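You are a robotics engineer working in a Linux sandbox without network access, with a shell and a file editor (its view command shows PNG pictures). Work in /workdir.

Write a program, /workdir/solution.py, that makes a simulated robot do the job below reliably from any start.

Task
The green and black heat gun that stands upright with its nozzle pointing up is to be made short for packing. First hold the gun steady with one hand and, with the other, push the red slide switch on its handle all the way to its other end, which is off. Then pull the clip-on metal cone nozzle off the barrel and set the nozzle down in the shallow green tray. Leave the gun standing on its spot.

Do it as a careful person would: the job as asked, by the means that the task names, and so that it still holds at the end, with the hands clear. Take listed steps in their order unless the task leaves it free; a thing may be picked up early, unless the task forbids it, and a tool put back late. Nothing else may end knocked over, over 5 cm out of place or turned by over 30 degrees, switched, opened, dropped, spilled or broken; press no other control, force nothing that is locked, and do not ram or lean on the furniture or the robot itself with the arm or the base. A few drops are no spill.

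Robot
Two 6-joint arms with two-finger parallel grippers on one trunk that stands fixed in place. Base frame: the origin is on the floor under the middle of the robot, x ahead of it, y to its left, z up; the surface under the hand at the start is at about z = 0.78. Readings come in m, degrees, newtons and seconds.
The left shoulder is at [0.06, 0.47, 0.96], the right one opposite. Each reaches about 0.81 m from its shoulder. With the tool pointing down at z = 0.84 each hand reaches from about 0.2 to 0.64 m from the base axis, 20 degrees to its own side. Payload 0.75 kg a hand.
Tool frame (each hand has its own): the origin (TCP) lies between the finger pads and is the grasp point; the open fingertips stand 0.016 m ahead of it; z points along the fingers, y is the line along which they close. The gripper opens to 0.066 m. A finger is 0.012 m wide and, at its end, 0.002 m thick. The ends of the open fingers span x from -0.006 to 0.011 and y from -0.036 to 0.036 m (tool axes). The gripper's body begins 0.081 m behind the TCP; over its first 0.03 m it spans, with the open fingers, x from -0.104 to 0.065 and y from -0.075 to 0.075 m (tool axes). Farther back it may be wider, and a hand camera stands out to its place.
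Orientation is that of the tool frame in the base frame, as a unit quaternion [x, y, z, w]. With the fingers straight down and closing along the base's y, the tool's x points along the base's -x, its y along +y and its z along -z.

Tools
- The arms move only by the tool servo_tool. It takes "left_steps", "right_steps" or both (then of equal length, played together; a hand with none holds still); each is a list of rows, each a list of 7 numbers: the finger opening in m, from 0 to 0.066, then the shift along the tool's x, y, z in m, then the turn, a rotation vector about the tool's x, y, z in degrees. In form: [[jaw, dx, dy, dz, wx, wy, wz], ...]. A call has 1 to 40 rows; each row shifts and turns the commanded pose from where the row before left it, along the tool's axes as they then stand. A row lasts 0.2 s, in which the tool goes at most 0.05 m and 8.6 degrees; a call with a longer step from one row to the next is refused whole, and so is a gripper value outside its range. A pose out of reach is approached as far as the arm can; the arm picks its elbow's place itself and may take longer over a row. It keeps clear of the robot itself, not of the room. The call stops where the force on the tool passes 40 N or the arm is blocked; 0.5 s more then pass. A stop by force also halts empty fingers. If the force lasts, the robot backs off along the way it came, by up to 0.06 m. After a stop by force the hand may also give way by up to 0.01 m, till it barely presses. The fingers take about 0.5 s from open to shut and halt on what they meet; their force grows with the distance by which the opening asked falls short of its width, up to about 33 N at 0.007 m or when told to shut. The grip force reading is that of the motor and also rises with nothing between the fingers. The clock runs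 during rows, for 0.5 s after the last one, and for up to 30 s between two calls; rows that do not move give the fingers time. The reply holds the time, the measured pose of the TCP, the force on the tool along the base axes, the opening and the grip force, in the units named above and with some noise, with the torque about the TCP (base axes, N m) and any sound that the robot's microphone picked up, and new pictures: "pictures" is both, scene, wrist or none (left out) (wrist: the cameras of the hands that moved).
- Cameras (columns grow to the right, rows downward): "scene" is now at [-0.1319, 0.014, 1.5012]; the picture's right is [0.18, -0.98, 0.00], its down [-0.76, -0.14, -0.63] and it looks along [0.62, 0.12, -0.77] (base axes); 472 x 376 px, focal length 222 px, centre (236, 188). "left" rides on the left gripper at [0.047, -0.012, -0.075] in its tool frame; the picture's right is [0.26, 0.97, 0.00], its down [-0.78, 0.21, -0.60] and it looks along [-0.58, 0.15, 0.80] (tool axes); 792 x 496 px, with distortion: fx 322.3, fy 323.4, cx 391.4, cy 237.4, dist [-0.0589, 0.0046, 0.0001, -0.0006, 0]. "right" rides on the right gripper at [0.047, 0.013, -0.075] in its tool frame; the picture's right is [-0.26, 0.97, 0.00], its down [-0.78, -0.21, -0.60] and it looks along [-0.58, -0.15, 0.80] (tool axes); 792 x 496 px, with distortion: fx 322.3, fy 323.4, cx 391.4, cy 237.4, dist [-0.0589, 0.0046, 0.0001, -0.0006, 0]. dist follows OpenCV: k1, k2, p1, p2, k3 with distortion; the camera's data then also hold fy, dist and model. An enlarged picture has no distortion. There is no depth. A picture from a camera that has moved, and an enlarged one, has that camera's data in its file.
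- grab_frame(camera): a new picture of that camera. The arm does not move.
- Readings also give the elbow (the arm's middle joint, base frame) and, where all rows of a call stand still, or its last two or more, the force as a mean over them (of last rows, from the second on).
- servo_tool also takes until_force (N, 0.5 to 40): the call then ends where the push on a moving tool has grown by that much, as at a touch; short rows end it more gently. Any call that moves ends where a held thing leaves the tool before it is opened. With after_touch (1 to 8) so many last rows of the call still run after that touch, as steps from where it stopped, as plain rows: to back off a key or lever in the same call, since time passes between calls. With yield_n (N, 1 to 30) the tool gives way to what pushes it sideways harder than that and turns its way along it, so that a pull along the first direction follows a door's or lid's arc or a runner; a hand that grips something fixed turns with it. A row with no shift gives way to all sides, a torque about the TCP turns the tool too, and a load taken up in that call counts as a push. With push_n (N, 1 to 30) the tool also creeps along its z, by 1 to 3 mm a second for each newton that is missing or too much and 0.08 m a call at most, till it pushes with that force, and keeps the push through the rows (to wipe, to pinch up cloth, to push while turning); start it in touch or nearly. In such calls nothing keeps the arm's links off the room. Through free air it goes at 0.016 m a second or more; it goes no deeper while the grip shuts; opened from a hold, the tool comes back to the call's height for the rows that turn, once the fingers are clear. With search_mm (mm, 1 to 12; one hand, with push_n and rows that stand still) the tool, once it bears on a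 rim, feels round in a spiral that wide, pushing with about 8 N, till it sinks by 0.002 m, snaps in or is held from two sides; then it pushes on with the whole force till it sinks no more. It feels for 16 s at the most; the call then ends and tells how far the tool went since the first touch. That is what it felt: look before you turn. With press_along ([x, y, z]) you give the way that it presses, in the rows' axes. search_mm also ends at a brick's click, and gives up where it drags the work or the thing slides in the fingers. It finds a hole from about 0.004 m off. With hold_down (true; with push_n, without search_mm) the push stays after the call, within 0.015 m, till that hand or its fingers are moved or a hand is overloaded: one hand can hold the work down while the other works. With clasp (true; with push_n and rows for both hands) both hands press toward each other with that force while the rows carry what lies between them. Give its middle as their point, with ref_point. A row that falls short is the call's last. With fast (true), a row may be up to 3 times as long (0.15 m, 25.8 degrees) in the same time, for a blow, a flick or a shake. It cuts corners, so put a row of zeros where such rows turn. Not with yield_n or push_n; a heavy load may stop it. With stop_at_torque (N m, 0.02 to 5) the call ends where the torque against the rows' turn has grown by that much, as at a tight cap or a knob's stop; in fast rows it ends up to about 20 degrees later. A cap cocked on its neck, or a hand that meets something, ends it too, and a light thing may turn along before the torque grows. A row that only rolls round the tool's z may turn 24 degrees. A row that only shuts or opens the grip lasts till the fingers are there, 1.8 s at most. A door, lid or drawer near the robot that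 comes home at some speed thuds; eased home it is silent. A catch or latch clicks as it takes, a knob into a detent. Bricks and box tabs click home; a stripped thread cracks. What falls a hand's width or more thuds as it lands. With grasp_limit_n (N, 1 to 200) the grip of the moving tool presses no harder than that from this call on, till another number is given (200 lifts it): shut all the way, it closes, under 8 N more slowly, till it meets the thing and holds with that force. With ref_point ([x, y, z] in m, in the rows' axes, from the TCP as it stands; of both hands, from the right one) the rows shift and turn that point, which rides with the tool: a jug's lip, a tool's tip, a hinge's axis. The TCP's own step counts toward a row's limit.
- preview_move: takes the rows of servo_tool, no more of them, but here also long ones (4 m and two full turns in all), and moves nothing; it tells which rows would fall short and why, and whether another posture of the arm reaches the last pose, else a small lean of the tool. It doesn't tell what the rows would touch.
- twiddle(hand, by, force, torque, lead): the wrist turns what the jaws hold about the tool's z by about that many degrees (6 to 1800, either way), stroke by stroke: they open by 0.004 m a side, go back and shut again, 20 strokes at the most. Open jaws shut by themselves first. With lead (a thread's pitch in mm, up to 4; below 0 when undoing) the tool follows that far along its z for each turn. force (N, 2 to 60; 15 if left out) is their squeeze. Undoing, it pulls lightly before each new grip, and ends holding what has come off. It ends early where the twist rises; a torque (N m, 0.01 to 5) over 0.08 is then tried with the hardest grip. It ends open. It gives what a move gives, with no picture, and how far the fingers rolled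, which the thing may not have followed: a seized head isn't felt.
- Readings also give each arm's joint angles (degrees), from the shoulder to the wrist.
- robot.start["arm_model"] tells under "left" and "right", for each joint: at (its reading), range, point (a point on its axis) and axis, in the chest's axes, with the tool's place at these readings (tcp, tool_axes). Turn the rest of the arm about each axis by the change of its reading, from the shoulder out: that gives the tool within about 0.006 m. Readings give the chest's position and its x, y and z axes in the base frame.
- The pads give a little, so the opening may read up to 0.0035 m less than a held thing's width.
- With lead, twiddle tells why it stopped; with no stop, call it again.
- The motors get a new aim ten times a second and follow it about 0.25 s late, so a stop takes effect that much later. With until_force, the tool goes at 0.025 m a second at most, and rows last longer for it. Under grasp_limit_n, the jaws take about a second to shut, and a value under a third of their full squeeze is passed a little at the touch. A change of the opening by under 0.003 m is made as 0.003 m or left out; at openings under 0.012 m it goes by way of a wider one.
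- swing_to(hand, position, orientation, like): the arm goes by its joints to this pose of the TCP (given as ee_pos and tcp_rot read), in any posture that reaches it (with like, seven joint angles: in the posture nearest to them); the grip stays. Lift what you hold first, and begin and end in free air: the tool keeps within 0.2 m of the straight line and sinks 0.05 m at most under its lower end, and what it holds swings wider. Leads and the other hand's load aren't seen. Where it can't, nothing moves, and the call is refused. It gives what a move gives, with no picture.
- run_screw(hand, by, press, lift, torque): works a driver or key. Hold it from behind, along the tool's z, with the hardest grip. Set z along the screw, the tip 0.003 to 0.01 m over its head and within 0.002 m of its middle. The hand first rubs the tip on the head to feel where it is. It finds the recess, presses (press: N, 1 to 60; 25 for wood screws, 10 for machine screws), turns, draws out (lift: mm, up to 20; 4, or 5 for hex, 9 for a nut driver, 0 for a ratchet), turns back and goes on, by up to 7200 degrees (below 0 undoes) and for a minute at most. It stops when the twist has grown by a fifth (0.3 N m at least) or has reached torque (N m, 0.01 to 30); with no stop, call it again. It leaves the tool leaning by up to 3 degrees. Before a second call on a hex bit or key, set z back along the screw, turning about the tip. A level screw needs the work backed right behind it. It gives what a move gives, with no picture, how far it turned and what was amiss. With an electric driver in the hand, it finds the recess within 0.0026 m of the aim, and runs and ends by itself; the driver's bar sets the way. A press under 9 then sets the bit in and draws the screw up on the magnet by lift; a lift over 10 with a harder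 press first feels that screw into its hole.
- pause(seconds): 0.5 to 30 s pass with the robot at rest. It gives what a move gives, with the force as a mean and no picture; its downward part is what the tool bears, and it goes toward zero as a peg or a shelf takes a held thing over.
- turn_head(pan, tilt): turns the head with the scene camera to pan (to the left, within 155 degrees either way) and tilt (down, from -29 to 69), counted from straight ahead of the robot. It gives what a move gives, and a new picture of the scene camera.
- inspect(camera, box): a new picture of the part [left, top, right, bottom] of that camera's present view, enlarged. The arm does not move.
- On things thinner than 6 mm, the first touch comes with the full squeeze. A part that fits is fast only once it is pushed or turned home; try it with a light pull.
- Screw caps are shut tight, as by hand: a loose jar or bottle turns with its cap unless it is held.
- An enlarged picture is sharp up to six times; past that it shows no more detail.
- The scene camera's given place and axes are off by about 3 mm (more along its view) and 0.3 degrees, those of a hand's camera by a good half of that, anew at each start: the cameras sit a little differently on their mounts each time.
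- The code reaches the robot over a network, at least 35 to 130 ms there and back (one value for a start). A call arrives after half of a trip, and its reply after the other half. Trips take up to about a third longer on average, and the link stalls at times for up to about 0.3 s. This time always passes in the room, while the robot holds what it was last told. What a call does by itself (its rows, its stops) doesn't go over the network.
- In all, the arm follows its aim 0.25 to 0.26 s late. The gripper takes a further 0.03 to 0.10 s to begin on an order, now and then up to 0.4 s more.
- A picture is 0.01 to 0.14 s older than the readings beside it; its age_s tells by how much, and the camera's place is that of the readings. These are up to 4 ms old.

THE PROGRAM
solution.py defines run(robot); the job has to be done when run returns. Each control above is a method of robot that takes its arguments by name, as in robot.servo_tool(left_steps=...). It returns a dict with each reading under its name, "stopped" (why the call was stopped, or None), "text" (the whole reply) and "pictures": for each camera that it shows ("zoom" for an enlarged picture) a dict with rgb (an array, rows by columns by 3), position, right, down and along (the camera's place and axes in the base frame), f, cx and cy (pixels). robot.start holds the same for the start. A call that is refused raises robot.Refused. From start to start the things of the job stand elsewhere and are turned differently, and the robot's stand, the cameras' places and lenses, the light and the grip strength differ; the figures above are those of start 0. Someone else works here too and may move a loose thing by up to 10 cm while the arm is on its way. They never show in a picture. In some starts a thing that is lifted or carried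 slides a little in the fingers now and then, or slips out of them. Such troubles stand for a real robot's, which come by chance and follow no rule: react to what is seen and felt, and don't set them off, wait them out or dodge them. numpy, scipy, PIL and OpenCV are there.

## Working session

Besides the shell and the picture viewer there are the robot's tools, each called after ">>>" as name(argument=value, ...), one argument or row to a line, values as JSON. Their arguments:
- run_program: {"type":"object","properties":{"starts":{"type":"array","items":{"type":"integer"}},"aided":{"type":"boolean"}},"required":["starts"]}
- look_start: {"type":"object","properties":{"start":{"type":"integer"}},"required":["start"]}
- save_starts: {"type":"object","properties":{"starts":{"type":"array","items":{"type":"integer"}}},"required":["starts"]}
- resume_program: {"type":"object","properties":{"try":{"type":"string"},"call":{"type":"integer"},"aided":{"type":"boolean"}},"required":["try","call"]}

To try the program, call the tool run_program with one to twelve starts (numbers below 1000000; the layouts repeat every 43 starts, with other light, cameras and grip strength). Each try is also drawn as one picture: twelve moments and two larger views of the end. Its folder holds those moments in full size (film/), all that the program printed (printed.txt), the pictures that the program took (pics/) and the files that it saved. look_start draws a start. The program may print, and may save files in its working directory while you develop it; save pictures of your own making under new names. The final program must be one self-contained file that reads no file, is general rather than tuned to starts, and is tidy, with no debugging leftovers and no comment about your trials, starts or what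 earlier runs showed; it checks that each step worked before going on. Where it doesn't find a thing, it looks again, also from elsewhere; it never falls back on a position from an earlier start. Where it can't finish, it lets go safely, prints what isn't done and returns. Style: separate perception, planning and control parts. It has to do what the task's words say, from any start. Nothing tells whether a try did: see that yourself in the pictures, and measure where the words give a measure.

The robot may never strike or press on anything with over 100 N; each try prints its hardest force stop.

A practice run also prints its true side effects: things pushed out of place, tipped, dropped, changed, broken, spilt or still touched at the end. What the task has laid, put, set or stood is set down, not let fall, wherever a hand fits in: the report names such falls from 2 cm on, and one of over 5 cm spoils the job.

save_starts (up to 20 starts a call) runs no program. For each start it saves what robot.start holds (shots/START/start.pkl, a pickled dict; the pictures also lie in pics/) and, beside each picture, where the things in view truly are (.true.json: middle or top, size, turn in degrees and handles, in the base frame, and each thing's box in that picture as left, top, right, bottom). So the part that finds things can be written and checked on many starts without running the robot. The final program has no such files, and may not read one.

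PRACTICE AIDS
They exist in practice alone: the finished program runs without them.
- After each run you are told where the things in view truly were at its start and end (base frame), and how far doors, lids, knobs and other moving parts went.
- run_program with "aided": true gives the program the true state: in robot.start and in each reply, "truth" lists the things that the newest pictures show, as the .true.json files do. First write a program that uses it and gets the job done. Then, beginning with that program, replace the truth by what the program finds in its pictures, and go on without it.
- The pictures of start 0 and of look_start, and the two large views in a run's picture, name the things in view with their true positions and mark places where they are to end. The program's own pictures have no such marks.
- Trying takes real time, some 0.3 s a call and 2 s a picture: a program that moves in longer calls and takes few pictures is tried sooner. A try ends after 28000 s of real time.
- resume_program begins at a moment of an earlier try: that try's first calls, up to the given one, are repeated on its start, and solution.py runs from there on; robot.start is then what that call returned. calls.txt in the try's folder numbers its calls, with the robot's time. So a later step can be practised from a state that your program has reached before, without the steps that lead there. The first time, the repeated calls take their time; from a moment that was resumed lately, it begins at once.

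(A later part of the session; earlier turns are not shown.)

```bash
cd /workdir && cat parts/40_plan.py
```

```text
# ----------------------------------------------------------------------------------------------
# Planning. Every option has a cost: about 1 for each thing that is tight, infinite if unsafe.
# ----------------------------------------------------------------------------------------------

OPEN = 0.066
STANDOFF = 0.1
PULL_LIFT = 0.05
HOVER = 0.07
PARK = np.radians([0, -25, 85, 0, 105, 0])
OTHER = {'left': 'right', 'right': 'left'}


class World:
    """What was last seen on the bench, and the tool poses at which something has gone wrong."""

    def __init__(self, bench, gun, tray, clutter, failures):
        self.bench, self.gun, self.tray, self.clutter, self.failures = bench, gun, tray, clutter, failures

    def things(self):
        return self.clutter + tray_walls(self.tray)

    def room(self):
        shelf = upright_box([self.bench.far - 0.02, -2, BENCH + 0.47], [2, 2, 2])
        stand = upright_box([-1, -2, 0], [0.18, 2, BENCH + 0.045])
        return Solid([upright_box([-1, -2, 0], [2, 2, BENCH]), shelf, stand] + self.things())

    def with_gun_at(self, gun):
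        return World(self.bench, gun, self.tray, self.clutter, self.failures)

    def doubt(self, T):
        """The cost of trying again much what has failed before."""
        return sum(np.exp(-np.sum((T - other)[:3, :3] ** 2) / 0.5 - np.sum((T - other)[:3, 3] ** 2) / 0.05 ** 2)
                   for other in self.failures)


def tightness(value, least, ample):
    return np.inf if value < least else 2 * (max(ample - value, 0) / (ample - least)) ** 2


def postures_through(kin, poses):
    """The best unbroken series of postures through the poses, and its cost."""
    margin, best = np.radians(10), (np.inf, None)
    for first in kin.solutions(poses[0], margin):
        series = [first]
        for T in poses[1:]:
            q = kin.nearest(T, series[-1], margin)
            if q is None or np.abs(q - series[-1]).max() > np.radians(45):
                break
            series.append(q)
        else:
            angles = np.degrees(series)
            cost = (tightness(np.abs(angles[:, 4]).min(), 17, 32) + 1.5 * tightness(angles[:, 2].min(), 47, 80)
                    + tightness(np.min(175 - np.abs(angles[:, [3, 5]])), 10, 30) + 0.3 * (angles[0, 3] / 120) ** 2)
            best = min(best, (cost, series), key=lambda option: option[0])
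    return best


class Stance:
    """A way for one arm to work on a thing. The grip is the tool's pose in the thing's frame;
    the postures lead from there back to where the approach begins. The fingers come with an
    opening and may shut to a width."""

    def __init__(self, kin, grip, poses, opening, cost, width=None):
        self.kin, self.grip, self.T = kin, grip, poses[0]
        self.opening, self.width = opening, width or opening
        strain, self.postures = postures_through(kin, poses)
        self.cost = cost + strain

    def balls(self):
        return [arm_balls(self.kin, q, self.opening) for q in self.postures]

    def sweep(self):
        return np.vstack([part for parts in self.balls for part in parts])

    def add_clearance(self, room, gun, low=False):
        """Adds the cost of what is near. Low work brings the fingers down to the bench."""
        fingers, body = (np.vstack(part) for part in zip(*self.balls))
        self.cost += tightness(gun.gap(body), 0.012, 0.03)
        if low:
            shutting = [finger_balls(round(width, 3)) for width in np.arange(self.width, self.opening, 0.008)]
            fingers = np.vstack([fingers] + [placed(self.T, balls) for balls in shutting])
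            self.cost += (tightness(room.gap(body), 0.008, 0.025) + tightness(gun.gap(fingers), 0.004, 0.03)
                          + tightness(Solid(room.boxes[1:]).gap(fingers), 0.001, 0.02))
        else:
            self.cost += tightness(room.gap(self.sweep()), 0.018, 0.04)


def cheapest(stances, count):
    return sorted((s for s in stances if s.cost < np.inf), key=lambda s: s.cost)[:count]


def clear_ones(stances, world, count, low=False):
    for stance in stances:
        stance.cost += world.doubt(stance.T)
    room, gun, stances = world.room(), gun_solid(world.gun), cheapest(stances, 5 * count)
    for stance in stances:
        stance.add_clearance(room, gun, low)
    return cheapest(stances, count)


def approach_poses(T):
    return [backed(T, distance) for distance in np.linspace(0, STANDOFF, 4)]


def headings_from(kin, point, widest):
    return heading(point - kin.shoulder) + np.radians(np.arange(-widest, widest + 1, 15))


def barrel_holds(kin, world, also_at=()):
    """Ways to hold the gun round its barrel, where it stands and at these further places.
    The forearm's roll is soft, so a hold is the steadier the less a vertical force twists it."""
    azimuths, stances = headings_from(kin, world.gun[:3, 3], 60), []
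    for azimuth, pitch, roll in itertools.product(azimuths, (-10, 0, 12, 24), (0, np.pi)):
        R = tool_axes(azimuth, np.radians(pitch), roll)
        grip = inv(world.gun) @ pose(world.gun[:3, 3] + 0.175 * UP - R @ [FINGER_TIP[0], 0, -0.004], R)
        cost = 0.3 * ((pitch - 6) / 18) ** 2
        for place in also_at:
            cost += sum(s.cost for s in clear_ones([Stance(kin, grip, approach_poses(place @ grip), OPEN, 0)],
                                                   world.with_gun_at(place), 1)) or np.inf
        stance = Stance(kin, grip, approach_poses(world.gun @ grip), OPEN, cost)
        if stance.cost < np.inf:
            stance.cost += (kin.jacobian(stance.postures[0])[2, 3] / 0.13) ** 2
            stances.append(stance)
    return clear_ones(stances, world, 24)


@functools.lru_cache(maxsize=1)
def push_grips():
    """Poses in the gun's frame at which the shut fingertips just touch the back of the switch. The cost
    grows as a touch that is a little off gets glancing, or as the hand comes near the gun."""
    switch = pose(SWITCH_ON, np.column_stack([SLIDE, np.cross(SLIDE_NORMAL, SLIDE), SLIDE_NORMAL]))
    normals = unit([(1, a, b) for a in np.linspace(-2, 2, 33) for b in np.linspace(-2, 2, 33)])
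    extent = (apply(inv(switch), switch_part(0)[0]) @ -normals.T).max(axis=0)
    asides = np.outer(np.arange(-6, 7), [0, 0.001, 0])
    errors = np.array([(0, 0, 0), (0, 0.003, 0), (0, -0.003, 0), (0, 0, 0.0025)])
    tip = np.vstack(finger_pieces(0.0)[::3]) - FINGER_TIP
    gun, fingers, grips = Solid(gun_solid(np.eye(4)).boxes[:-1]), finger_balls(0.0), []
    for angles in itertools.product(range(0, 360, 15), range(15, 80, 10), range(0, 360, 20)):
        R = tool_axes(*np.radians(angles))
        corners = tip @ R.T @ switch[:3, :3]
        offsets = asides + [0, 0, -0.0035 - corners[:, 2].min()]
        if offsets[0, 2] > 0.0037:
            continue
        touch = -(extent + (corners @ normals.T).max(axis=0) + (offsets[:, None] + errors) @ normals.T) / normals[:, 0]
        square = normals[touch.argmax(axis=2), 0]
        best = np.argmax(square.min(axis=1) + square.mean(axis=1) - 5 * np.abs(asides[:, 1]))
        grip = pose(apply(switch, offsets[best] + [touch[best, 0].max(), 0, 0]) - R @ FINGER_TIP, R)
        end = shifted(grip, SWITCH_TRAVEL * SLIDE)
        cost = (2 * tightness(square[best].min(), 0.7, 1.0) + tightness(gun.gap(placed(end, HAND_BALLS)), 0.014, 0.035)
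                + tightness(gun.gap(placed(end, fingers[fingers[:, 2] < -0.01])), 0.004, 0.012))
        if cost < np.inf:
            grips.append((grip, cost))
    return grips


def switch_pushes(kin, world):
    stances = []
    for grip, cost in push_grips():
        T = world.gun @ grip
        poses = [world.gun @ shifted(grip, SWITCH_TRAVEL * SLIDE)] + approach_poses(T)[1:]
        stances.append(Stance(kin, grip, poses, 0.0, cost))
    return clear_ones(stances, world, 50)


def nozzle_pulls(kin, world):
    """Ways to pull the nozzle by its collar. A steep hand can later set it down more upright."""
    pinch, stances = np.array([FINGER_TIP[0], 0, 0.0065]), []
    lower_edge = np.array([(np.interp(-z, -FINGER[:, 0], FINGER[:, 2]), 0, z) for z in (0.016, -0.012)]) - pinch
    for azimuth, pitch in itertools.product(headings_from(kin, world.gun[:3, 3], 60), range(0, 41, 8)):
        R = tool_axes(azimuth, np.radians(pitch), 0)
        height = max(CAGE_TOP + 0.003 - (lower_edge @ R[2]).min(), NOZZLE_FOOT + COLLAR[2])
        T = pose(world.gun[:3, 3] + height * UP - R @ pinch, R)
        poses = [shifted(T, PULL_LIFT * UP)] + approach_poses(T)
        stances.append(Stance(kin, inv(world.gun) @ T, poses, OPEN, 0.6 * ((40 - pitch) / 30) ** 2))
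    return clear_ones(stances, world, 24)


def nozzle_picks(kin, world, nozzle):
    """Ways to take a loose nozzle with the fingertips just clear of what it rests on: by its collar
    or, where that is hemmed in, by its spout."""
    floor, stances = nozzle_part(nozzle)[0][:, 2].min(), []
    for part, width, opening, extra in ((COLLAR, COLLAR_WIDTH, OPEN, 0), (COLLAR, COLLAR_WIDTH, 0.05, 1),
                                        (SPOUT, SPOUT_WIDTH, 0.024, 2.5)):
        tips = np.vstack(finger_pieces(opening)[::3])
        for spin, swing in itertools.product(np.radians(np.arange(0, 360, 15)), repeat=2):
            R = nozzle[:3, :3] @ rot([0, 0, spin]) @ rot([0, swing, 0])
            if R[2, 2] > -0.6 or abs(R[2, 1]) > 0.65:
                continue
            T = pose(apply(nozzle, part) - FINGER_TIP[0] * R[:, 0], R)
            back = max(0, (floor + 0.002 - apply(T, tips)[:, 2].min()) / -R[2, 2])
            axis = R.T @ nozzle[:3, 2]
            lean = np.degrees(np.arctan2(axis[0], -axis[2]))
            for depth in {back, max(back, 0.01)}:
                cost = (extra + 3 * R[2, 1] ** 2 + tightness(-depth, -0.013, -0.004)
                        + tilt_cost(lean - np.clip(lean, -50, 35)) + min(carry_cost(kin, world), 4))
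                grip = backed(T, depth)
                stances.append(Stance(kin, inv(nozzle) @ grip, approach_poses(grip), opening, cost, width))
    return clear_ones(stances, world, 200, low=True)


def search_points(world, spacing):
    """Points to look at along the bench: the tray, then those near the gun first."""
    strip = [np.array([(world.bench.near + world.bench.far) / 2, y, BENCH]) for y in np.arange(-0.6, 0.7, spacing)]
    return [world.tray[:3, 3]] + sorted(strip, key=lambda point: abs(point[1] - world.gun[1, 3]))


def lookouts(kin, world, point):
    """Ways to aim a hand's camera down at a point."""
    stances = []
    for azimuth, pitch, away in itertools.product(headings_from(kin, point, 45), (45, 60, 75), (0.26, 0.34)):
        R = tool_axes(azimuth, np.radians(pitch), np.pi)
        T = pose(point - R @ (HAND_CAMERA + away * HAND_SIGHT), R)
        stances.append(Stance(kin, T, [T], OPEN, 4 * (1 + R[2] @ HAND_SIGHT)))
    return clear_ones(stances, world, 10, low=True)


def tilt_cost(degrees):
    return (degrees / 22) ** 2


def nozzle_layings(kin, world, nozzle, spots):
    """Ways to stand the nozzle, held at this pose in the tool's frame, at one of the spots (point, cost).
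    It may come down tilted, for it swivels upright between the fingers as it is pressed down."""
    tips, collar, stances = np.vstack(finger_pieces(COLLAR_WIDTH)[::3]), apply(nozzle, COLLAR), []
    for point, cost in spots:
        for azimuth, pitch, roll in itertools.product(headings_from(kin, point, 75), range(40, 91, 5), (0, np.pi)):
            R = tool_axes(azimuth, np.radians(pitch), roll)
            T = pose(point - R @ collar + max(COLLAR[2], ((collar - tips) @ R[2]).max()) * UP, R)
            stances.append(Stance(kin, T, [shifted(T, up * UP) for up in (0, HOVER / 2, HOVER)],
                                  COLLAR_WIDTH, cost + tilt_cost(tilt_of(T @ nozzle))))
    return clear_ones(stances, world, 150, low=True)


def tray_spots(world):
    return [(apply(world.tray, [x, y, TRAY_FLOOR]), 0.6 * np.hypot(x / 0.12, y / 0.085))
            for x in (-0.05, 0, 0.05) for y in (-0.025, 0, 0.025)]


def bench_spots(world):
    """Free spots on the bench, those in the middle between the arms first."""
    things = Solid(world.things() + gun_solid(world.gun).boxes)
    points = [np.array([x, y, BENCH]) for x in np.linspace(world.bench.near + 0.07, world.bench.far - 0.07, 3)
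              for y in np.arange(-0.3, 0.31, 0.06)]
    return [(point, 10 * abs(point[1])) for point in points if things.gap(np.array([[*point, 0.05]])) > 0
            and not in_tray(world.tray, point)]


def in_tray(tray, point):
    return bool(np.all(np.abs(apply(inv(tray), point)[:2]) < TRAY_HALF - 0.01))


def best_beside(stances, balls):
    """The cost and the best of the stances while the other arm stands at these balls."""
    best = (np.inf, None)
    for stance in stances:
        if stance.cost < best[0]:
            cost = stance.cost + tightness(ball_gap(stance.sweep(), balls), 0.022, 0.05)
            best = min(best, (cost, stance), key=lambda option: option[0])
    return best


def plan_either_arm(kins, ways):
    """The cost, the arm and the best of the stances that ways gives for each arm."""
    return min(((stance.cost, name, stance) for name, kin in kins.items() for stance in ways(kin)),
               key=lambda option: option[0], default=(np.inf, None, None))


def plan_hold(kins, world, tasks):
    """The cost, the arm and the hold that best let the other arm do the first task. The later tasks
    count too, but can have another hold."""
    regrip, options = 1.5, []
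    for name, kin in kins.items():
        ways = [task(kins[OTHER[name]], world) for task in tasks]
        for hold in barrel_holds(kin, world):
            costs = [best_beside(stances, np.vstack(hold.balls[0]))[0] + (carry_cost(kins[OTHER[name]], world)
                     if task is nozzle_pulls else 0) for task, stances in zip(tasks, ways)]
            options.append((name, hold, np.array(costs)))
    if not options:
        return np.inf, None, None
    anew = regrip + np.min([hold.cost + costs for _, hold, costs in options], axis=0)
    return min(((hold.cost + costs[0] + np.minimum(costs, anew)[1:].sum(), name, hold)
                for name, hold, costs in options), key=lambda option: option[0])


def carry_cost(kin, world):
    return tightness(-np.linalg.norm(world.tray[:2, 3] - kin.shoulder[:2]), -0.7, -0.55)


def nearer_places(kins, world):
    """Free places near the gun's own at which both arms reach it better, the best first."""
    x, y, yaw = *world.gun[:2, 3], heading(world.gun[:, 0])
    outline = np.array([(0, 0, 0.02, 0.043), (0.06, 0, 0.03, 0.025), (0.11, 0, 0.02, 0.025),
                        (0.155, -0.024, 0.02, 0.016), (0.155, 0.024, 0.02, 0.016)])
    things, options = Solid(world.things()), []
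    nearest = min(things.gap(placed(world.gun, outline)), 0.015)
    for dx, dy, turn in itertools.product(np.arange(-3, 4) * 0.025, np.arange(-9, 10) * 0.02, np.radians([-25, 0, 25])):
        place = standing(x + dx, y + dy, yaw + turn)
        feet = placed(place, outline)
        reach = max(np.linalg.norm(place[:2, 3] - kin.shoulder[:2]) for kin in kins.values())
        if (np.hypot(dx, dy) > 0.02 and np.min(feet[:, 0] - feet[:, 3]) > world.bench.near + 0.005
                and np.max(feet[:, 0] + feet[:, 3]) < world.bench.far - 0.005 and things.gap(feet) > 0.015
                and min(things.gap(placed(T, outline)) for T in line(world.gun, place, 0.02, 8)) >= nearest):
            options.append((np.hypot(dx, dy) + 0.05 * abs(turn) + 4 * max(reach - 0.72, 0), place))
    return [place for _, place in sorted(options, key=lambda option: option[0])]


def plan_shift(kins, world, place):
    """The cost, the arm and the hold with which to move the gun to a place."""
    return plan_either_arm(kins, lambda kin: barrel_holds(kin, world, [place]))


def plan_nearer(kins, world, tasks):
    """The cost of the tasks after a move of the gun, and the place to move it to."""
    best, tried = (np.inf, None), []
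    for place in nearer_places(kins, world):
        if all(np.abs(place - other).max() > 0.035 for other in tried):
            tried.append(place)
            cost = plan_hold(kins, world.with_gun_at(place), tasks)[0] + 0.5 * plan_shift(kins, world, place)[0]
            best = min(best, (cost, place), key=lambda option: option[0])
            if best[0] < 3.5 + 0.5 * len(tried) or len(tried) == 15:
                break
    return best


def plan_route(kin, start, goal, opening, world, other, load):
    """Postures that lead from start to goal by straight joint moves, clear of the room, the gun
    and the other arm's balls. The load is given as balls in the tool's frame."""
    room, gun = world.room(), gun_solid(world.gun)

    def gaps(q):
        balls = np.vstack([*arm_balls(kin, q, opening), placed(kin.forward(q)[0], load)])
        return np.array([room.gap(balls), gun.gap(balls), ball_gap(balls, other)])

    wanted = np.minimum([0.045, 0.04, 0.05], np.minimum(gaps(start), gaps(goal)) - 0.004)

    def free(q):
        return kin.forward(q)[0][0, 3] > 0.12 and np.all(gaps(q) > wanted)

    def clear(a, b):
        count = 3 + int(np.abs((b - a) * [1, 1, 1, 0.4, 0.4, 0.2]).max() / np.radians(2))
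        return all(free(q) for q in random.permutation(np.linspace(a, b, count)[1:-1]))

    random = np.random.default_rng(0)
    if clear(start, goal):
        return short_swings(kin, start, goal)
    nodes = np.array([start, goal] + [q for q in via_postures(kin, start, goal, random) if free(q)])
    lengths = cdist(*[nodes * [1, 1, 1, 0.5, 0.5, 0.3]] * 2) + 0.5
    checked = set()
    for _ in range(1500):
        before = dijkstra(lengths, indices=1, return_predecessors=True)[1]
        if before[0] < 0:
            break
        route = [0]
        while route[-1] != 1:
            route.append(before[route[-1]])
        for a, b in zip(route, route[1:]):
            if (a, b) not in checked and not clear(nodes[a], nodes[b]):
                lengths[a, b] = lengths[b, a] = 0
                break
            checked.add((a, b))
        else:
            return [q for a, b in zip(route, route[1:]) for q in short_swings(kin, nodes[a], nodes[b])]
    raise Trouble('there is no free way for the arm')


def via_postures(kin, start, goal, random):
    """Postures to go by: drawn back from either end, folded up as when parked, or in between."""
    vias = [kin.nearest(shifted(backed(kin.forward(q)[0], back), up * UP), q, np.radians(5)) for q in (start, goal)
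            for back, up in ((0.06, 0.02), (0, 0.08), (0.06, 0.1), (0.12, 0.06), (0.04, 0.2), (0.12, 0.2))]
    for along in np.linspace(0, 1, 120):
        q = start + along * (goal - start)
        q[1:3] += random.uniform() * (PARK[1:3] - q[1:3])
        vias.append(q + np.radians([15, 10, 15, 20, 20, 10]) * random.normal(size=6))
    low, high = kin.limits.T + np.radians([[8], [-8]])
    return [q for q in vias if q is not None and np.all((q > low) & (q < high)) and q[2] > 0.8 and abs(q[4]) > 0.15]


def short_swings(kin, a, b):
    """Splits a joint move until the tool stays near a straight line in each piece."""
    postures = np.linspace(a, b, 9)
    path = np.array([kin.forward(q)[0][:3, 3] for q in postures])
    stray, dip = np.abs(path - np.linspace(path[0], path[-1], 9)).max(), path[[0, -1], 2].min() - path[:, 2].min()
    if stray < 0.09 and dip < 0.025:
        return [b]
    middle = max(postures[3:6], key=lambda q: abs(q[4]))
    return short_swings(kin, a, middle) + short_swings(kin, middle, b)
```

```bash
cd /workdir && cat parts/60_job.py
```

```text
# ----------------------------------------------------------------------------------------------
# The task
# ----------------------------------------------------------------------------------------------

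class Job:
    """The steps of the task, each checked and tried again from a fresh look if it fails."""
    ATTEMPTS = 7
    HOLD_DOWN = 10.0
    # Where an approach stops to look: the distance from the grip, and how closely that is kept.
    APPROACH = [(STANDOFF, 0.004), (0.06, 0.003), (0.035, 0.0015), (0.018, 0.0015)] + [(0, 0.001)] * 3

    def __init__(self, robot):
        self.robot = robot
        self.arms = {name: Arm(robot, name) for name in ('left', 'right')}
        for name, arm in self.arms.items():
            arm.partner = self.arms[OTHER[name]]
        self.kins = {name: arm.kin for name, arm in self.arms.items()}
        self.world = self.scene = None
        self.finger_fits = {name: [(np.zeros(3), 25 ** 4)] for name in self.arms}
        # The arm that holds the gun, its pose, and the gun in its frame.
        self.holder = self.hold_pose = self.held_gun = None
        # The arm that carries the nozzle, and the nozzle in its frame.
        self.carrier = self.carried = None
        # For each hand in close work, the poses by which it backs out.
        self.exits = {}
        # Tool poses at which a step has failed, and the one being tried.
        self.failures, self.trying = [], None
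        # Where the gun belongs, and whether it has been handled since it was last seen.
        self.spot, self.touched = None, False
        # How far the switch has slid, and the force at which it first clicked.
        self.slid, self.switch_force = 0.0, np.inf
        # Whether the nozzle is known to be on the gun, and whether no hand has gripped it yet.
        self.nozzle_on = self.seated = True
        # Whether a hand has set the nozzle down, and where a hand has just failed to pick it up.
        self.set_down, self.missed = False, None

    # Looking

    def gun_shape(self, switch=True):
        return gun_shape(self.slid if switch else None, self.seated)

    def masked(self, picture):
        view = View(picture)
        for arm in self.arms.values():
            view.add_cover(arm.balls() + [0, 0, 0, 0.012])
        return view

    def look(self):
        self.scene = self.masked(self.robot.grab_frame(camera='scene')['pictures']['scene'])
        return self.scene

    def enlarged(self, camera, view, point, radius):
        """An enlarged picture of what lies within a radius of a point in a camera's present view."""
        share = min(view.focal[0] * radius / np.linalg.norm(point - view.T[:3, 3]) / view.size[1], 0.5)
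        half = share * view.size
        middle = np.clip(view.pixels(point), half, view.size - half)
        box = np.r_[middle - half, middle + half].astype(int).tolist()
        return self.robot.inspect(camera=camera, box=box)['pictures']['zoom']

    def zoom(self, point, radius):
        return self.masked(self.enlarged('scene', self.scene, point, radius))

    def see_gun(self, place, widest):
        return fit_gun(self.zoom(apply(place, 0.12 * UP), 0.21), self.gun_shape(), place, widest)

    def find_gun(self, bench):
        """The gun's pose in the head's present view, or None."""
        fits = (self.see_gun(pose(point), 180) for point in gun_candidates(self.scene, bench))
        return next((fit.place for fit in fits if fit.good()), None)

    def survey(self):
        """Finds the bench, the gun, the tray and what else stands there."""
        for pan, tilt in ((-4, 52), (-25, 48), (20, 48), (0, 38)):
            view = self.scene = self.masked(self.robot.turn_head(pan=pan, tilt=tilt)['pictures']['scene'])
            bench = Bench(view)
            gun = self.find_gun(bench) if bench.found else None
            if gun is not None:
                view.hide(gun_solid(gun).corners(0.006))
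                tray = find_tray(view)
                if tray is not None:
                    self.note_gun(gun)
                    self.world = World(bench, gun, tray, find_clutter(view, bench), self.failures)
                    return
        raise Trouble('the standing gun and the tray were not found')

    def watch_gun(self):
        """Ends the present step if the gun is seen to stand elsewhere now."""
        self.look()
        fit = self.see_gun(self.world.gun, 15)
        gun = fit.place if fit.good() else self.find_gun(self.world.bench)
        if gun is not None and np.linalg.norm((gun - self.world.gun)[:3, 3]) > 0.025:
            self.note_gun(gun)
            self.world.gun = gun
            raise Trouble('the gun has been moved')

    def note_gun(self, gun):
        """Keeps track of the gun's spot, which goes along when someone else moves the gun."""
        if self.spot is None:
            self.spot = gun
        elif not self.touched and distance_between(gun, self.world.gun) > 0.025:
            self.spot = gun @ inv(self.world.gun) @ self.spot
        self.touched = False

    def nozzle_is_on_gun(self):
        gun = self.world.gun
        collar = apply(gun @ NOZZLE_SEAT, COLLAR)
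        view = self.zoom(collar + 0.01 * UP, 0.1)
        fit = search_pose(view, SEATED_NOZZLE, gun, collar, [0.05] * 3 + [0.002, 0.002, 0.01], 30)
        return fit.good(0.45)

    def find_nozzle(self):
        """The pose of the nozzle where it rests in the tray or on the bench."""
        world = self.world
        for middle, view, look_closer in self.search_views():
            view.hide(Solid(gun_solid(world.gun).boxes + world.things()).corners(0.006))
            for point in nozzle_candidates(view, world.bench, middle):
                fit = fit_loose_nozzle(look_closer(point), point, BENCH + TRAY_FLOOR * in_tray(world.tray, point))
                if fit.good(0.46):
                    return fit.place
        raise Trouble('the nozzle is not in sight')

    def search_views(self):
        """Places on the bench with views of them and ways to look closer. The head looks first and then
        the hands, but a hand looks first where the nozzle has just been missed."""
        if self.missed is not None:
            yield from self.views_from_hands([self.missed])
        for middle in search_points(self.world, 0.32):
            yield middle, self.zoom(middle, 0.17), lambda point: self.zoom(point, 0.1)
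        yield from self.views_from_hands(search_points(self.world, 0.16))

    def views_from_hands(self, middles):
        for middle in middles:
            cost, name, stance = plan_either_arm(self.kins, lambda kin: lookouts(kin, self.world, middle))
            if cost < np.inf:
                arm = self.arms[name]
                self.park(arm.partner)
                arm.grip(OPEN)
                self.travel(arm, stance.postures[0])
                view = self.hand_view(arm)
                yield middle, view, lambda point: View(self.enlarged(name, view, point, 0.1))

    def see_carried(self):
        """Updates how the nozzle sits in the fingers and returns its tilt in degrees."""
        arm = self.carrier
        fit = fit_held_nozzle(self.hand_view(arm), arm.T, self.carried)
        if fit.good():
            self.carried = inv(arm.T) @ fit.place
        return tilt_of(arm.T @ self.carried)

    def hand_picture(self, arm):
        return self.robot.grab_frame(camera=arm.name)['pictures'][arm.name]

    def calibrate(self, arm):
        if arm.width > OPEN - 0.002:
            self.finger_fits[arm.name].append(fit_fingers(self.hand_picture(arm), arm.T, arm.width))

    def hand_view(self, arm, gun=None):
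        """A picture of a hand's camera with the robot masked. The gun's pose as this arm has it
        tells best where the other hand is while that one holds the gun."""
        view = View(self.hand_picture(arm))
        shifts, weights = zip(*self.finger_fits[arm.name])
        view.T = shifted(view.T, -arm.T[:3, :3] @ np.average(shifts, axis=0, weights=weights))
        view.hide(finger_pieces(arm.width, 0.001), arm.T)
        other = arm.partner
        change = gun @ inv(other.T @ self.held_gun) if other is self.holder and gun is not None else np.eye(4)
        view.add_cover(placed(change, other.balls() + [0, 0, 0, 0.004]))
        return view

    def track(self, arm, view, shape, prior, first=False):
        """A thing's pose in the frame of this arm's readings, which is some millimetres and degrees off."""
        pivot, least = arm.T[:3, 3], 0.3 if first else 0.22
        fits = [] if first else [refine_pose(view, shape, prior, pivot, [0.02] * 3 + [0.004] * 3)]
        if first or fits[0].share < 0.42:
            fits.append(search_pose(view, shape, prior, pivot, [0.05] * 3 + [0.012] * 3, 75 if first else 30))
        fit = fits[0] if fits[0].good(least) and fits[0].share > fits[-1].share - 0.06 else fits[-1]
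        if not fit.good(least):
            raise Trouble(f'the {arm.name} camera does not show the work where it should be')
        return fit.place

    # Moving

    def travel(self, arm, posture, watch=False):
        """Goes to a posture round what is in the way, and may watch the gun after each leg."""
        other = arm.partner.balls()
        load = placed(self.carried, NOZZLE_BALLS) if arm is self.carrier else NOZZLE_BALLS[:0]
        for q in plan_route(arm.kin, arm.q, posture, arm.width, self.world, other, load):
            arm.swing(q)
            if watch:
                self.watch_gun()

    def approach(self, arm, stance, shape, place, short=(0, 0, 0), leeway=(1, 1, 1)):
        """Brings a hand to its grip on a thing, or short of it, guided by its camera. The leeway
        widens the tolerance along the tool's axes. Returns the thing's pose as this arm has it."""
        grip, self.trying = shifted(stance.grip, short), stance.T
        arm.grip(OPEN)
        self.calibrate(arm)
        self.travel(arm, stance.postures[-1], watch=self.holder is None)
        self.calibrate(arm)
        arm.grip(stance.opening)
        self.exits[arm.name] = [backed(place @ grip, STANDOFF)]
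        for back, tolerance in self.APPROACH:
            arm.settle(backed(place @ grip, back), tolerance)
            view = self.hand_view(arm, place)
            place = self.track(arm, view, shape, place, back == STANDOFF)
            self.exits[arm.name] = [backed(place @ grip, STANDOFF)]
            miss = np.linalg.norm((inv(place @ grip) @ arm.T)[:3, 3] / leeway)
            if miss < 0.0015:
                break
        if miss > 0.005:
            raise Trouble(f'the {arm.name} hand does not get to its grip')
        return place

    def withdraw(self, arm):
        """Takes a hand back out of close work."""
        poses = self.exits.get(arm.name, [])
        while poses:
            arm.move(poses[0], 0.01)
            del poses[0]
        self.exits.pop(arm.name, None)

    def let_go(self, arm):
        """Ends a hand's close work: it stops pressing, opens if it holds something, and backs out."""
        if arm.name in self.exits:
            arm.relax()
            if arm.width > 0.004:
                arm.grip(OPEN)
            if arm is self.holder:
                self.exits[arm.name] = [backed(arm.T, STANDOFF)]
            self.withdraw(arm)
        if arm is self.holder:
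            self.holder = None

    def park(self, arm):
        if np.abs(arm.q - PARK).max() > np.radians(5):
            if self.world is None:
                arm.swing(PARK)
            else:
                self.travel(arm, PARK)

    def clear_hands(self):
        """Lets go of everything but a nozzle that is being carried, and parks both arms."""
        arms = sorted(self.arms.values(), key=lambda arm: arm is self.holder)
        if self.carrier and self.carrier.width < 0.006:
            self.carrier = None
        for arm in arms:
            if arm is self.carrier:
                self.withdraw(arm)
            else:
                self.let_go(arm)
            self.park(arm)

    # Holding and moving the gun

    def grasp_gun(self, name, stance, push):
        """Grips the barrel and pushes the gun down onto the bench."""
        arm = self.arms[name]
        gun = self.approach(arm, stance, self.gun_shape(), self.world.gun, leeway=(4, 1.3, 2.5))
        arm.grip(0.0)
        if abs(arm.width - BARREL_WIDTH) > 0.006:
            raise Trouble('the barrel is not between the fingers')
        self.held_gun = inv(arm.T) @ self.track(arm, self.hand_view(arm), self.gun_shape(), gun)
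        self.holder, self.hold_pose = arm, arm.T
        self.hold_down(push)
        fit = self.see_gun(self.world.gun, 15)
        if fit.good():
            self.note_gun(fit.place)
            self.world.gun = fit.place
        self.touched = True

    def hold_down(self, force):
        self.holder.press(-force * UP, self.hold_pose)

    def shift_gun(self, place):
        """Lifts the gun just clear of the bench and stands it at another place."""
        cost, name, stance = plan_shift(self.kins, self.world, place)
        if cost == np.inf:
            raise Trouble('the gun cannot be moved')
        self.grasp_gun(name, stance, 0)
        arm, lift = self.holder, 0.012 * UP
        start, goal, width = arm.T, place @ inv(self.world.gun) @ arm.T, arm.width
        try:
            arm.settle(shifted(start, lift), 0.003, 0.004)
            for T in line(start, goal, 0.035, 10):
                if abs(arm.width - width) > 0.0025:
                    raise Trouble('the gun has slid in the fingers')
                arm.settle(shifted(T, lift), 0.006, 0.006)
        finally:
            arm.lower_to_touch(0.04)
            self.hold_pose = arm.T
        self.clear_hands()
        self.survey()

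    def steady_gun(self, tasks):
        """Holds the gun down so that the other hand, which is returned, can do the first task."""
        if self.holder and self.plan_work(tasks[0])[0] < 4:
            return self.holder.partner
        self.clear_hands()
        cost, name, stance = plan_hold(self.kins, self.world, tasks)
        if cost > 10:
            nearer_cost, place = plan_nearer(self.kins, self.world, tasks)
            if nearer_cost < cost - 2:
                self.shift_gun(place)
                cost, name, stance = plan_hold(self.kins, self.world, tasks)
        if cost == np.inf:
            raise Trouble('the gun is out of reach of one arm')
        self.grasp_gun(name, stance, self.HOLD_DOWN)
        return self.holder.partner

    def plan_work(self, task):
        kin = self.holder.partner.kin
        cost, stance = best_beside(task(kin, self.world), self.holder.balls())
        return cost + (carry_cost(kin, self.world) if task is nozzle_pulls else 0), stance

    def begin_work(self, tasks):
        arm = self.steady_gun(tasks)
        cost, stance = self.plan_work(tasks[0])
        if cost == np.inf:
            raise Trouble('there is no room for the second hand')
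        return arm, stance

    # The switch

    def switch_off(self):
        """Pushes the switch with the shut fingertips until the hand's camera shows it at its end."""
        arm, stance = self.begin_work([switch_pushes, nozzle_pulls])
        gun = self.approach(arm, stance, self.gun_shape(), self.world.gun, (self.slid - 0.005) * SLIDE)
        for extra in (6, 10, 14):
            gun, stalled = self.push(arm, stance.grip, gun, extra)
            arm.settle(shifted(arm.T, -0.006 * gun[:3, :3] @ SLIDE), 0.003)
            arm.move(backed(gun @ stance.grip, STANDOFF), 0.01)
            view = self.hand_view(arm, gun)
            gun = self.track(arm, view, self.gun_shape(False), gun)
            slid = switch_position(view, gun)
            self.slid = float(np.clip(stalled if slid is None else slid, 0, SWITCH_TRAVEL))
            if self.slid > SWITCH_TRAVEL - 0.004:
                self.slid = SWITCH_TRAVEL
                del self.exits[arm.name]
                return
            for back in (0.04, 0.015, 0):
                arm.settle(backed(gun @ shifted(stance.grip, (self.slid - 0.005) * SLIDE), back), 0.001)
                gun = self.track(arm, self.hand_view(arm, gun), self.gun_shape(False), gun)
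        raise Trouble('the switch does not go to its end')

    def push(self, arm, grip, gun, extra):
        """Pushes the switch, harder each time that it stalls, until it stays at its end. Once it has
        clicked, the force stays within so many newtons of what that took.
        Returns the gun's pose and how far the fingertips got along the slide."""
        def progress():
            return (apply(inv(gun) @ arm.T, FINGER_TIP) - apply(grip, FINGER_TIP)) @ SLIDE

        resting = (apply(inv(gun) @ arm.T, FINGER_TIP) - apply(grip, FINGER_TIP)) @ SLIDE_NORMAL
        grip = shifted(grip, np.clip(1.3 * resting, 0, 0.003) * SLIDE_NORMAL)
        first, force, got, at_end = gun, 0.0, progress(), 0
        way = 0.75 * arm.force_along(gun[:3, :3] @ SLIDE) - 0.25 * gun[:3, 0]
        while force <= min(self.switch_force + extra, 20 + extra) and at_end < 2:
            goal = gun @ shifted(grip, (got + 0.004) * SLIDE)
            free = arm.send(arm.aims_along([goal] * 2, force * way))
            if arm.heard('click') and self.switch_force == np.inf:
                self.switch_force = force + 2
            view = self.hand_view(arm, gun)
            gun = self.track(arm, view, self.gun_shape(False), gun)
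            before, got = got, progress()
            if not free or got > SWITCH_TRAVEL + 0.006 or np.linalg.norm((gun - first) @ [*SWITCH_ON, 1]) > 0.015:
                break
            if got - before < 0.0012:
                force += 2.0
                at_end += max(got, switch_position(view, gun) or 0) > SWITCH_TRAVEL - 0.0025
        return gun, got

    # The nozzle

    def pull_nozzle(self):
        """Pulls the nozzle off and takes it clear of the gun."""
        self.nozzle_on = self.seated
        arm, stance = self.begin_work([nozzle_pulls])
        gun = self.approach(arm, stance, SEATED_NOZZLE, self.world.gun)
        arm.grip(0.0)
        self.seated = False
        if abs(arm.width - COLLAR_WIDTH) > 0.004:
            raise Trouble("the nozzle's collar is not between the fingers")
        start = arm.T
        self.nozzle_on = not self.pull(arm)
        if self.nozzle_on:
            raise Trouble('the nozzle does not come off')
        up = shifted(start, max(PULL_LIFT - 0.005, arm.T[2, 3] - start[2, 3]) * UP)
        self.carrier, self.carried = arm, inv(start) @ gun @ NOZZLE_SEAT
        self.exits[arm.name] = [up, shifted(up, -STANDOFF * unit(up[:3, 2] * [1, 1, 0]))]
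        arm.relax(up)
        self.holder.relax()
        self.hold_down(self.HOLD_DOWN / 2)
        arm.settle(up, 0.015)
        if arm.T[2, 3] - start[2, 3] < PULL_LIFT / 2 or arm.width < 0.006:
            self.carrier, self.exits[arm.name] = None, [backed(arm.T, STANDOFF)]
            raise Trouble('the nozzle does not come clear of the barrel with the hand')
        del self.exits[arm.name][0]
        self.withdraw(arm)

    def pull(self, arm):
        """Pulls upward, ever harder, while the other hand pushes down as hard. Tells whether the nozzle gave.
        Fingers that slide from the collar onto the cone end the pull, since they would not keep their hold."""
        start, width = arm.T, arm.width
        for force in np.arange(10, 37, 2):
            if force % 4 == 2:
                self.hold_down(force)
            free = arm.heard('pop') or arm.press(force * UP, start, 4)
            slid = width - arm.width > 0.0015
            if arm.heard('pop') or (arm.T[2, 3] - start[2, 3] > 0.03 and not slid):
                return True
            if slid or not free:
                break
        return False

    def pick_nozzle(self, nozzle):
        """Takes up a nozzle that has dropped."""
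        self.missed = nozzle[:3, 3] if self.missed is None else None
        cost, name, stance = plan_either_arm(self.kins, lambda kin: nozzle_picks(kin, self.world, nozzle))
        if cost == np.inf:
            raise Trouble('the dropped nozzle is out of reach')
        arm = self.arms[name]
        self.park(arm.partner)
        nozzle = self.approach(arm, stance, NOZZLE, nozzle)
        arm.grip(0.0)
        if abs(arm.width - stance.width) > 0.004:
            raise Trouble('the dropped nozzle is not between the fingers')
        self.carrier, self.carried = arm, inv(arm.T) @ nozzle
        self.set_down, self.missed = False, None
        self.exits[arm.name] = [shifted(arm.T, HOVER * UP)]
        self.withdraw(arm)

    def plan_laying(self, spots):
        arm = self.carrier
        return best_beside(nozzle_layings(arm.kin, self.world, self.carried, spots), arm.partner.balls())

    def lay_nozzle(self, spots):
        """Stands the nozzle at one of the spots or, if this arm cannot, on the bench for the other one."""
        arm = self.carrier
        self.see_carried()
        cost, stance = self.plan_laying(spots)
        if self.holder and cost > 5:
            other = self.holder
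            self.let_go(other)
            self.park(other)
            cost, stance = self.plan_laying(spots)
        if cost == np.inf:
            cost, stance = self.plan_laying(bench_spots(self.world))
        if cost == np.inf:
            raise Trouble('there is no place for the nozzle in reach')
        self.trying, planned = stance.T, tilt_of(stance.T @ self.carried)
        self.travel(arm, stance.postures[-1])
        view = self.look()
        view.hide(gun_solid(self.world.gun).corners(0.01))
        if in_tray(self.world.tray, stance.T[:3, 3]) and tray_has_moved(view, self.world.tray):
            raise Trouble('the tray has been moved')
        if self.see_carried() > max(planned + 10, 30):
            return
        self.exits[arm.name] = [shifted(stance.T, HOVER * UP)]
        arm.settle(shifted(stance.T, 0.04 * UP), 0.004)
        if not arm.lower_to_touch(0.075):
            raise Trouble('the nozzle does not come to rest')
        self.stand_up()
        self.carrier, self.set_down = None, True
        arm.press(0 * UP)
        arm.grip(OPEN)
        self.exits[arm.name] = [shifted(arm.T, HOVER * UP)]
        self.clear_hands()

    def stand_up(self):
        """Draws the hand along with the nozzle's rim on the ground until the nozzle has swivelled upright,
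        or swivels no more and leans so little that it rights itself."""
        arm, tilt = self.carrier, np.inf
        for _ in range(5):
            before, tilt = tilt, self.see_carried()
            if tilt < 24 or before - 2 < tilt < 33:
                return
            arm.grip(0.0, 6)
            lean = unit((arm.T @ self.carried)[:3, 2] * [1, 1, 0])
            arm.send(arm.aims_along(line(arm.T, shifted(arm.T, -0.006 * lean - 0.002 * UP), 0.003, 5), -4 * UP))

    def nozzle_to_tray(self):
        """Goes on from wherever the nozzle is until it has been set down and is seen standing in the tray."""
        for _ in range(2 * self.ATTEMPTS):
            if self.carrier:
                self.lay_nozzle(tray_spots(self.world))
            elif self.nozzle_on:
                self.pull_nozzle()
            else:
                self.clear_hands()
                self.survey()
                self.nozzle_on = not self.set_down and self.nozzle_is_on_gun()
                if not self.nozzle_on:
                    nozzle = self.find_nozzle()
                    if self.set_down and in_tray(self.world.tray, nozzle[:3, 3]) and tilt_of(nozzle) < 20:
                        return
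                    self.pick_nozzle(nozzle)
        raise Trouble('the nozzle does not stay standing in the tray')

    def return_gun(self):
        """Stands the gun back on its spot if it has left it."""
        self.survey()
        for tolerance in (0.022, 0.015, 0.025):
            if distance_between(self.world.gun, self.spot) < tolerance:
                return
            self.shift_gun(self.spot)
        if distance_between(self.world.gun, self.spot) > 0.025:
            raise Trouble('the gun does not come to rest on its spot')

    # The whole task

    def attempt(self, step):
        """Runs a step until it succeeds. Returns the last trouble if it never does."""
        trouble = None
        for _ in range(self.ATTEMPTS):
            try:
                if trouble or self.world is None:
                    self.clear_hands()
                    self.survey()
                step()
                return None
            except (Trouble, self.robot.Refused, ValueError) as error:
                trouble = error
                if self.trying is not None:
                    self.failures.append(self.trying)
                    self.trying = None
        return trouble

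    def finish(self):
        """Parks both arms. A nozzle that is still in hand is first stood on the bench."""
        if self.carrier:
            self.lay_nozzle(bench_spots(self.world))
        self.clear_hands()


def run(robot):
    job = Job(robot)
    trouble = job.attempt(job.switch_off)
    if trouble:
        print(f'Not done: the switch is not off and the nozzle was left on ({trouble}).')
    else:
        trouble = job.attempt(job.nozzle_to_tray)
        if trouble:
            print(f'Not done: the nozzle is not in the tray ({trouble}).')
    for step, undone in ((job.finish, 'the hands are not parked'), (job.return_gun, 'the gun is not on its spot')):
        trouble = job.attempt(step)
        if trouble:
            print(f'Not done: {undone} ({trouble}).')
```

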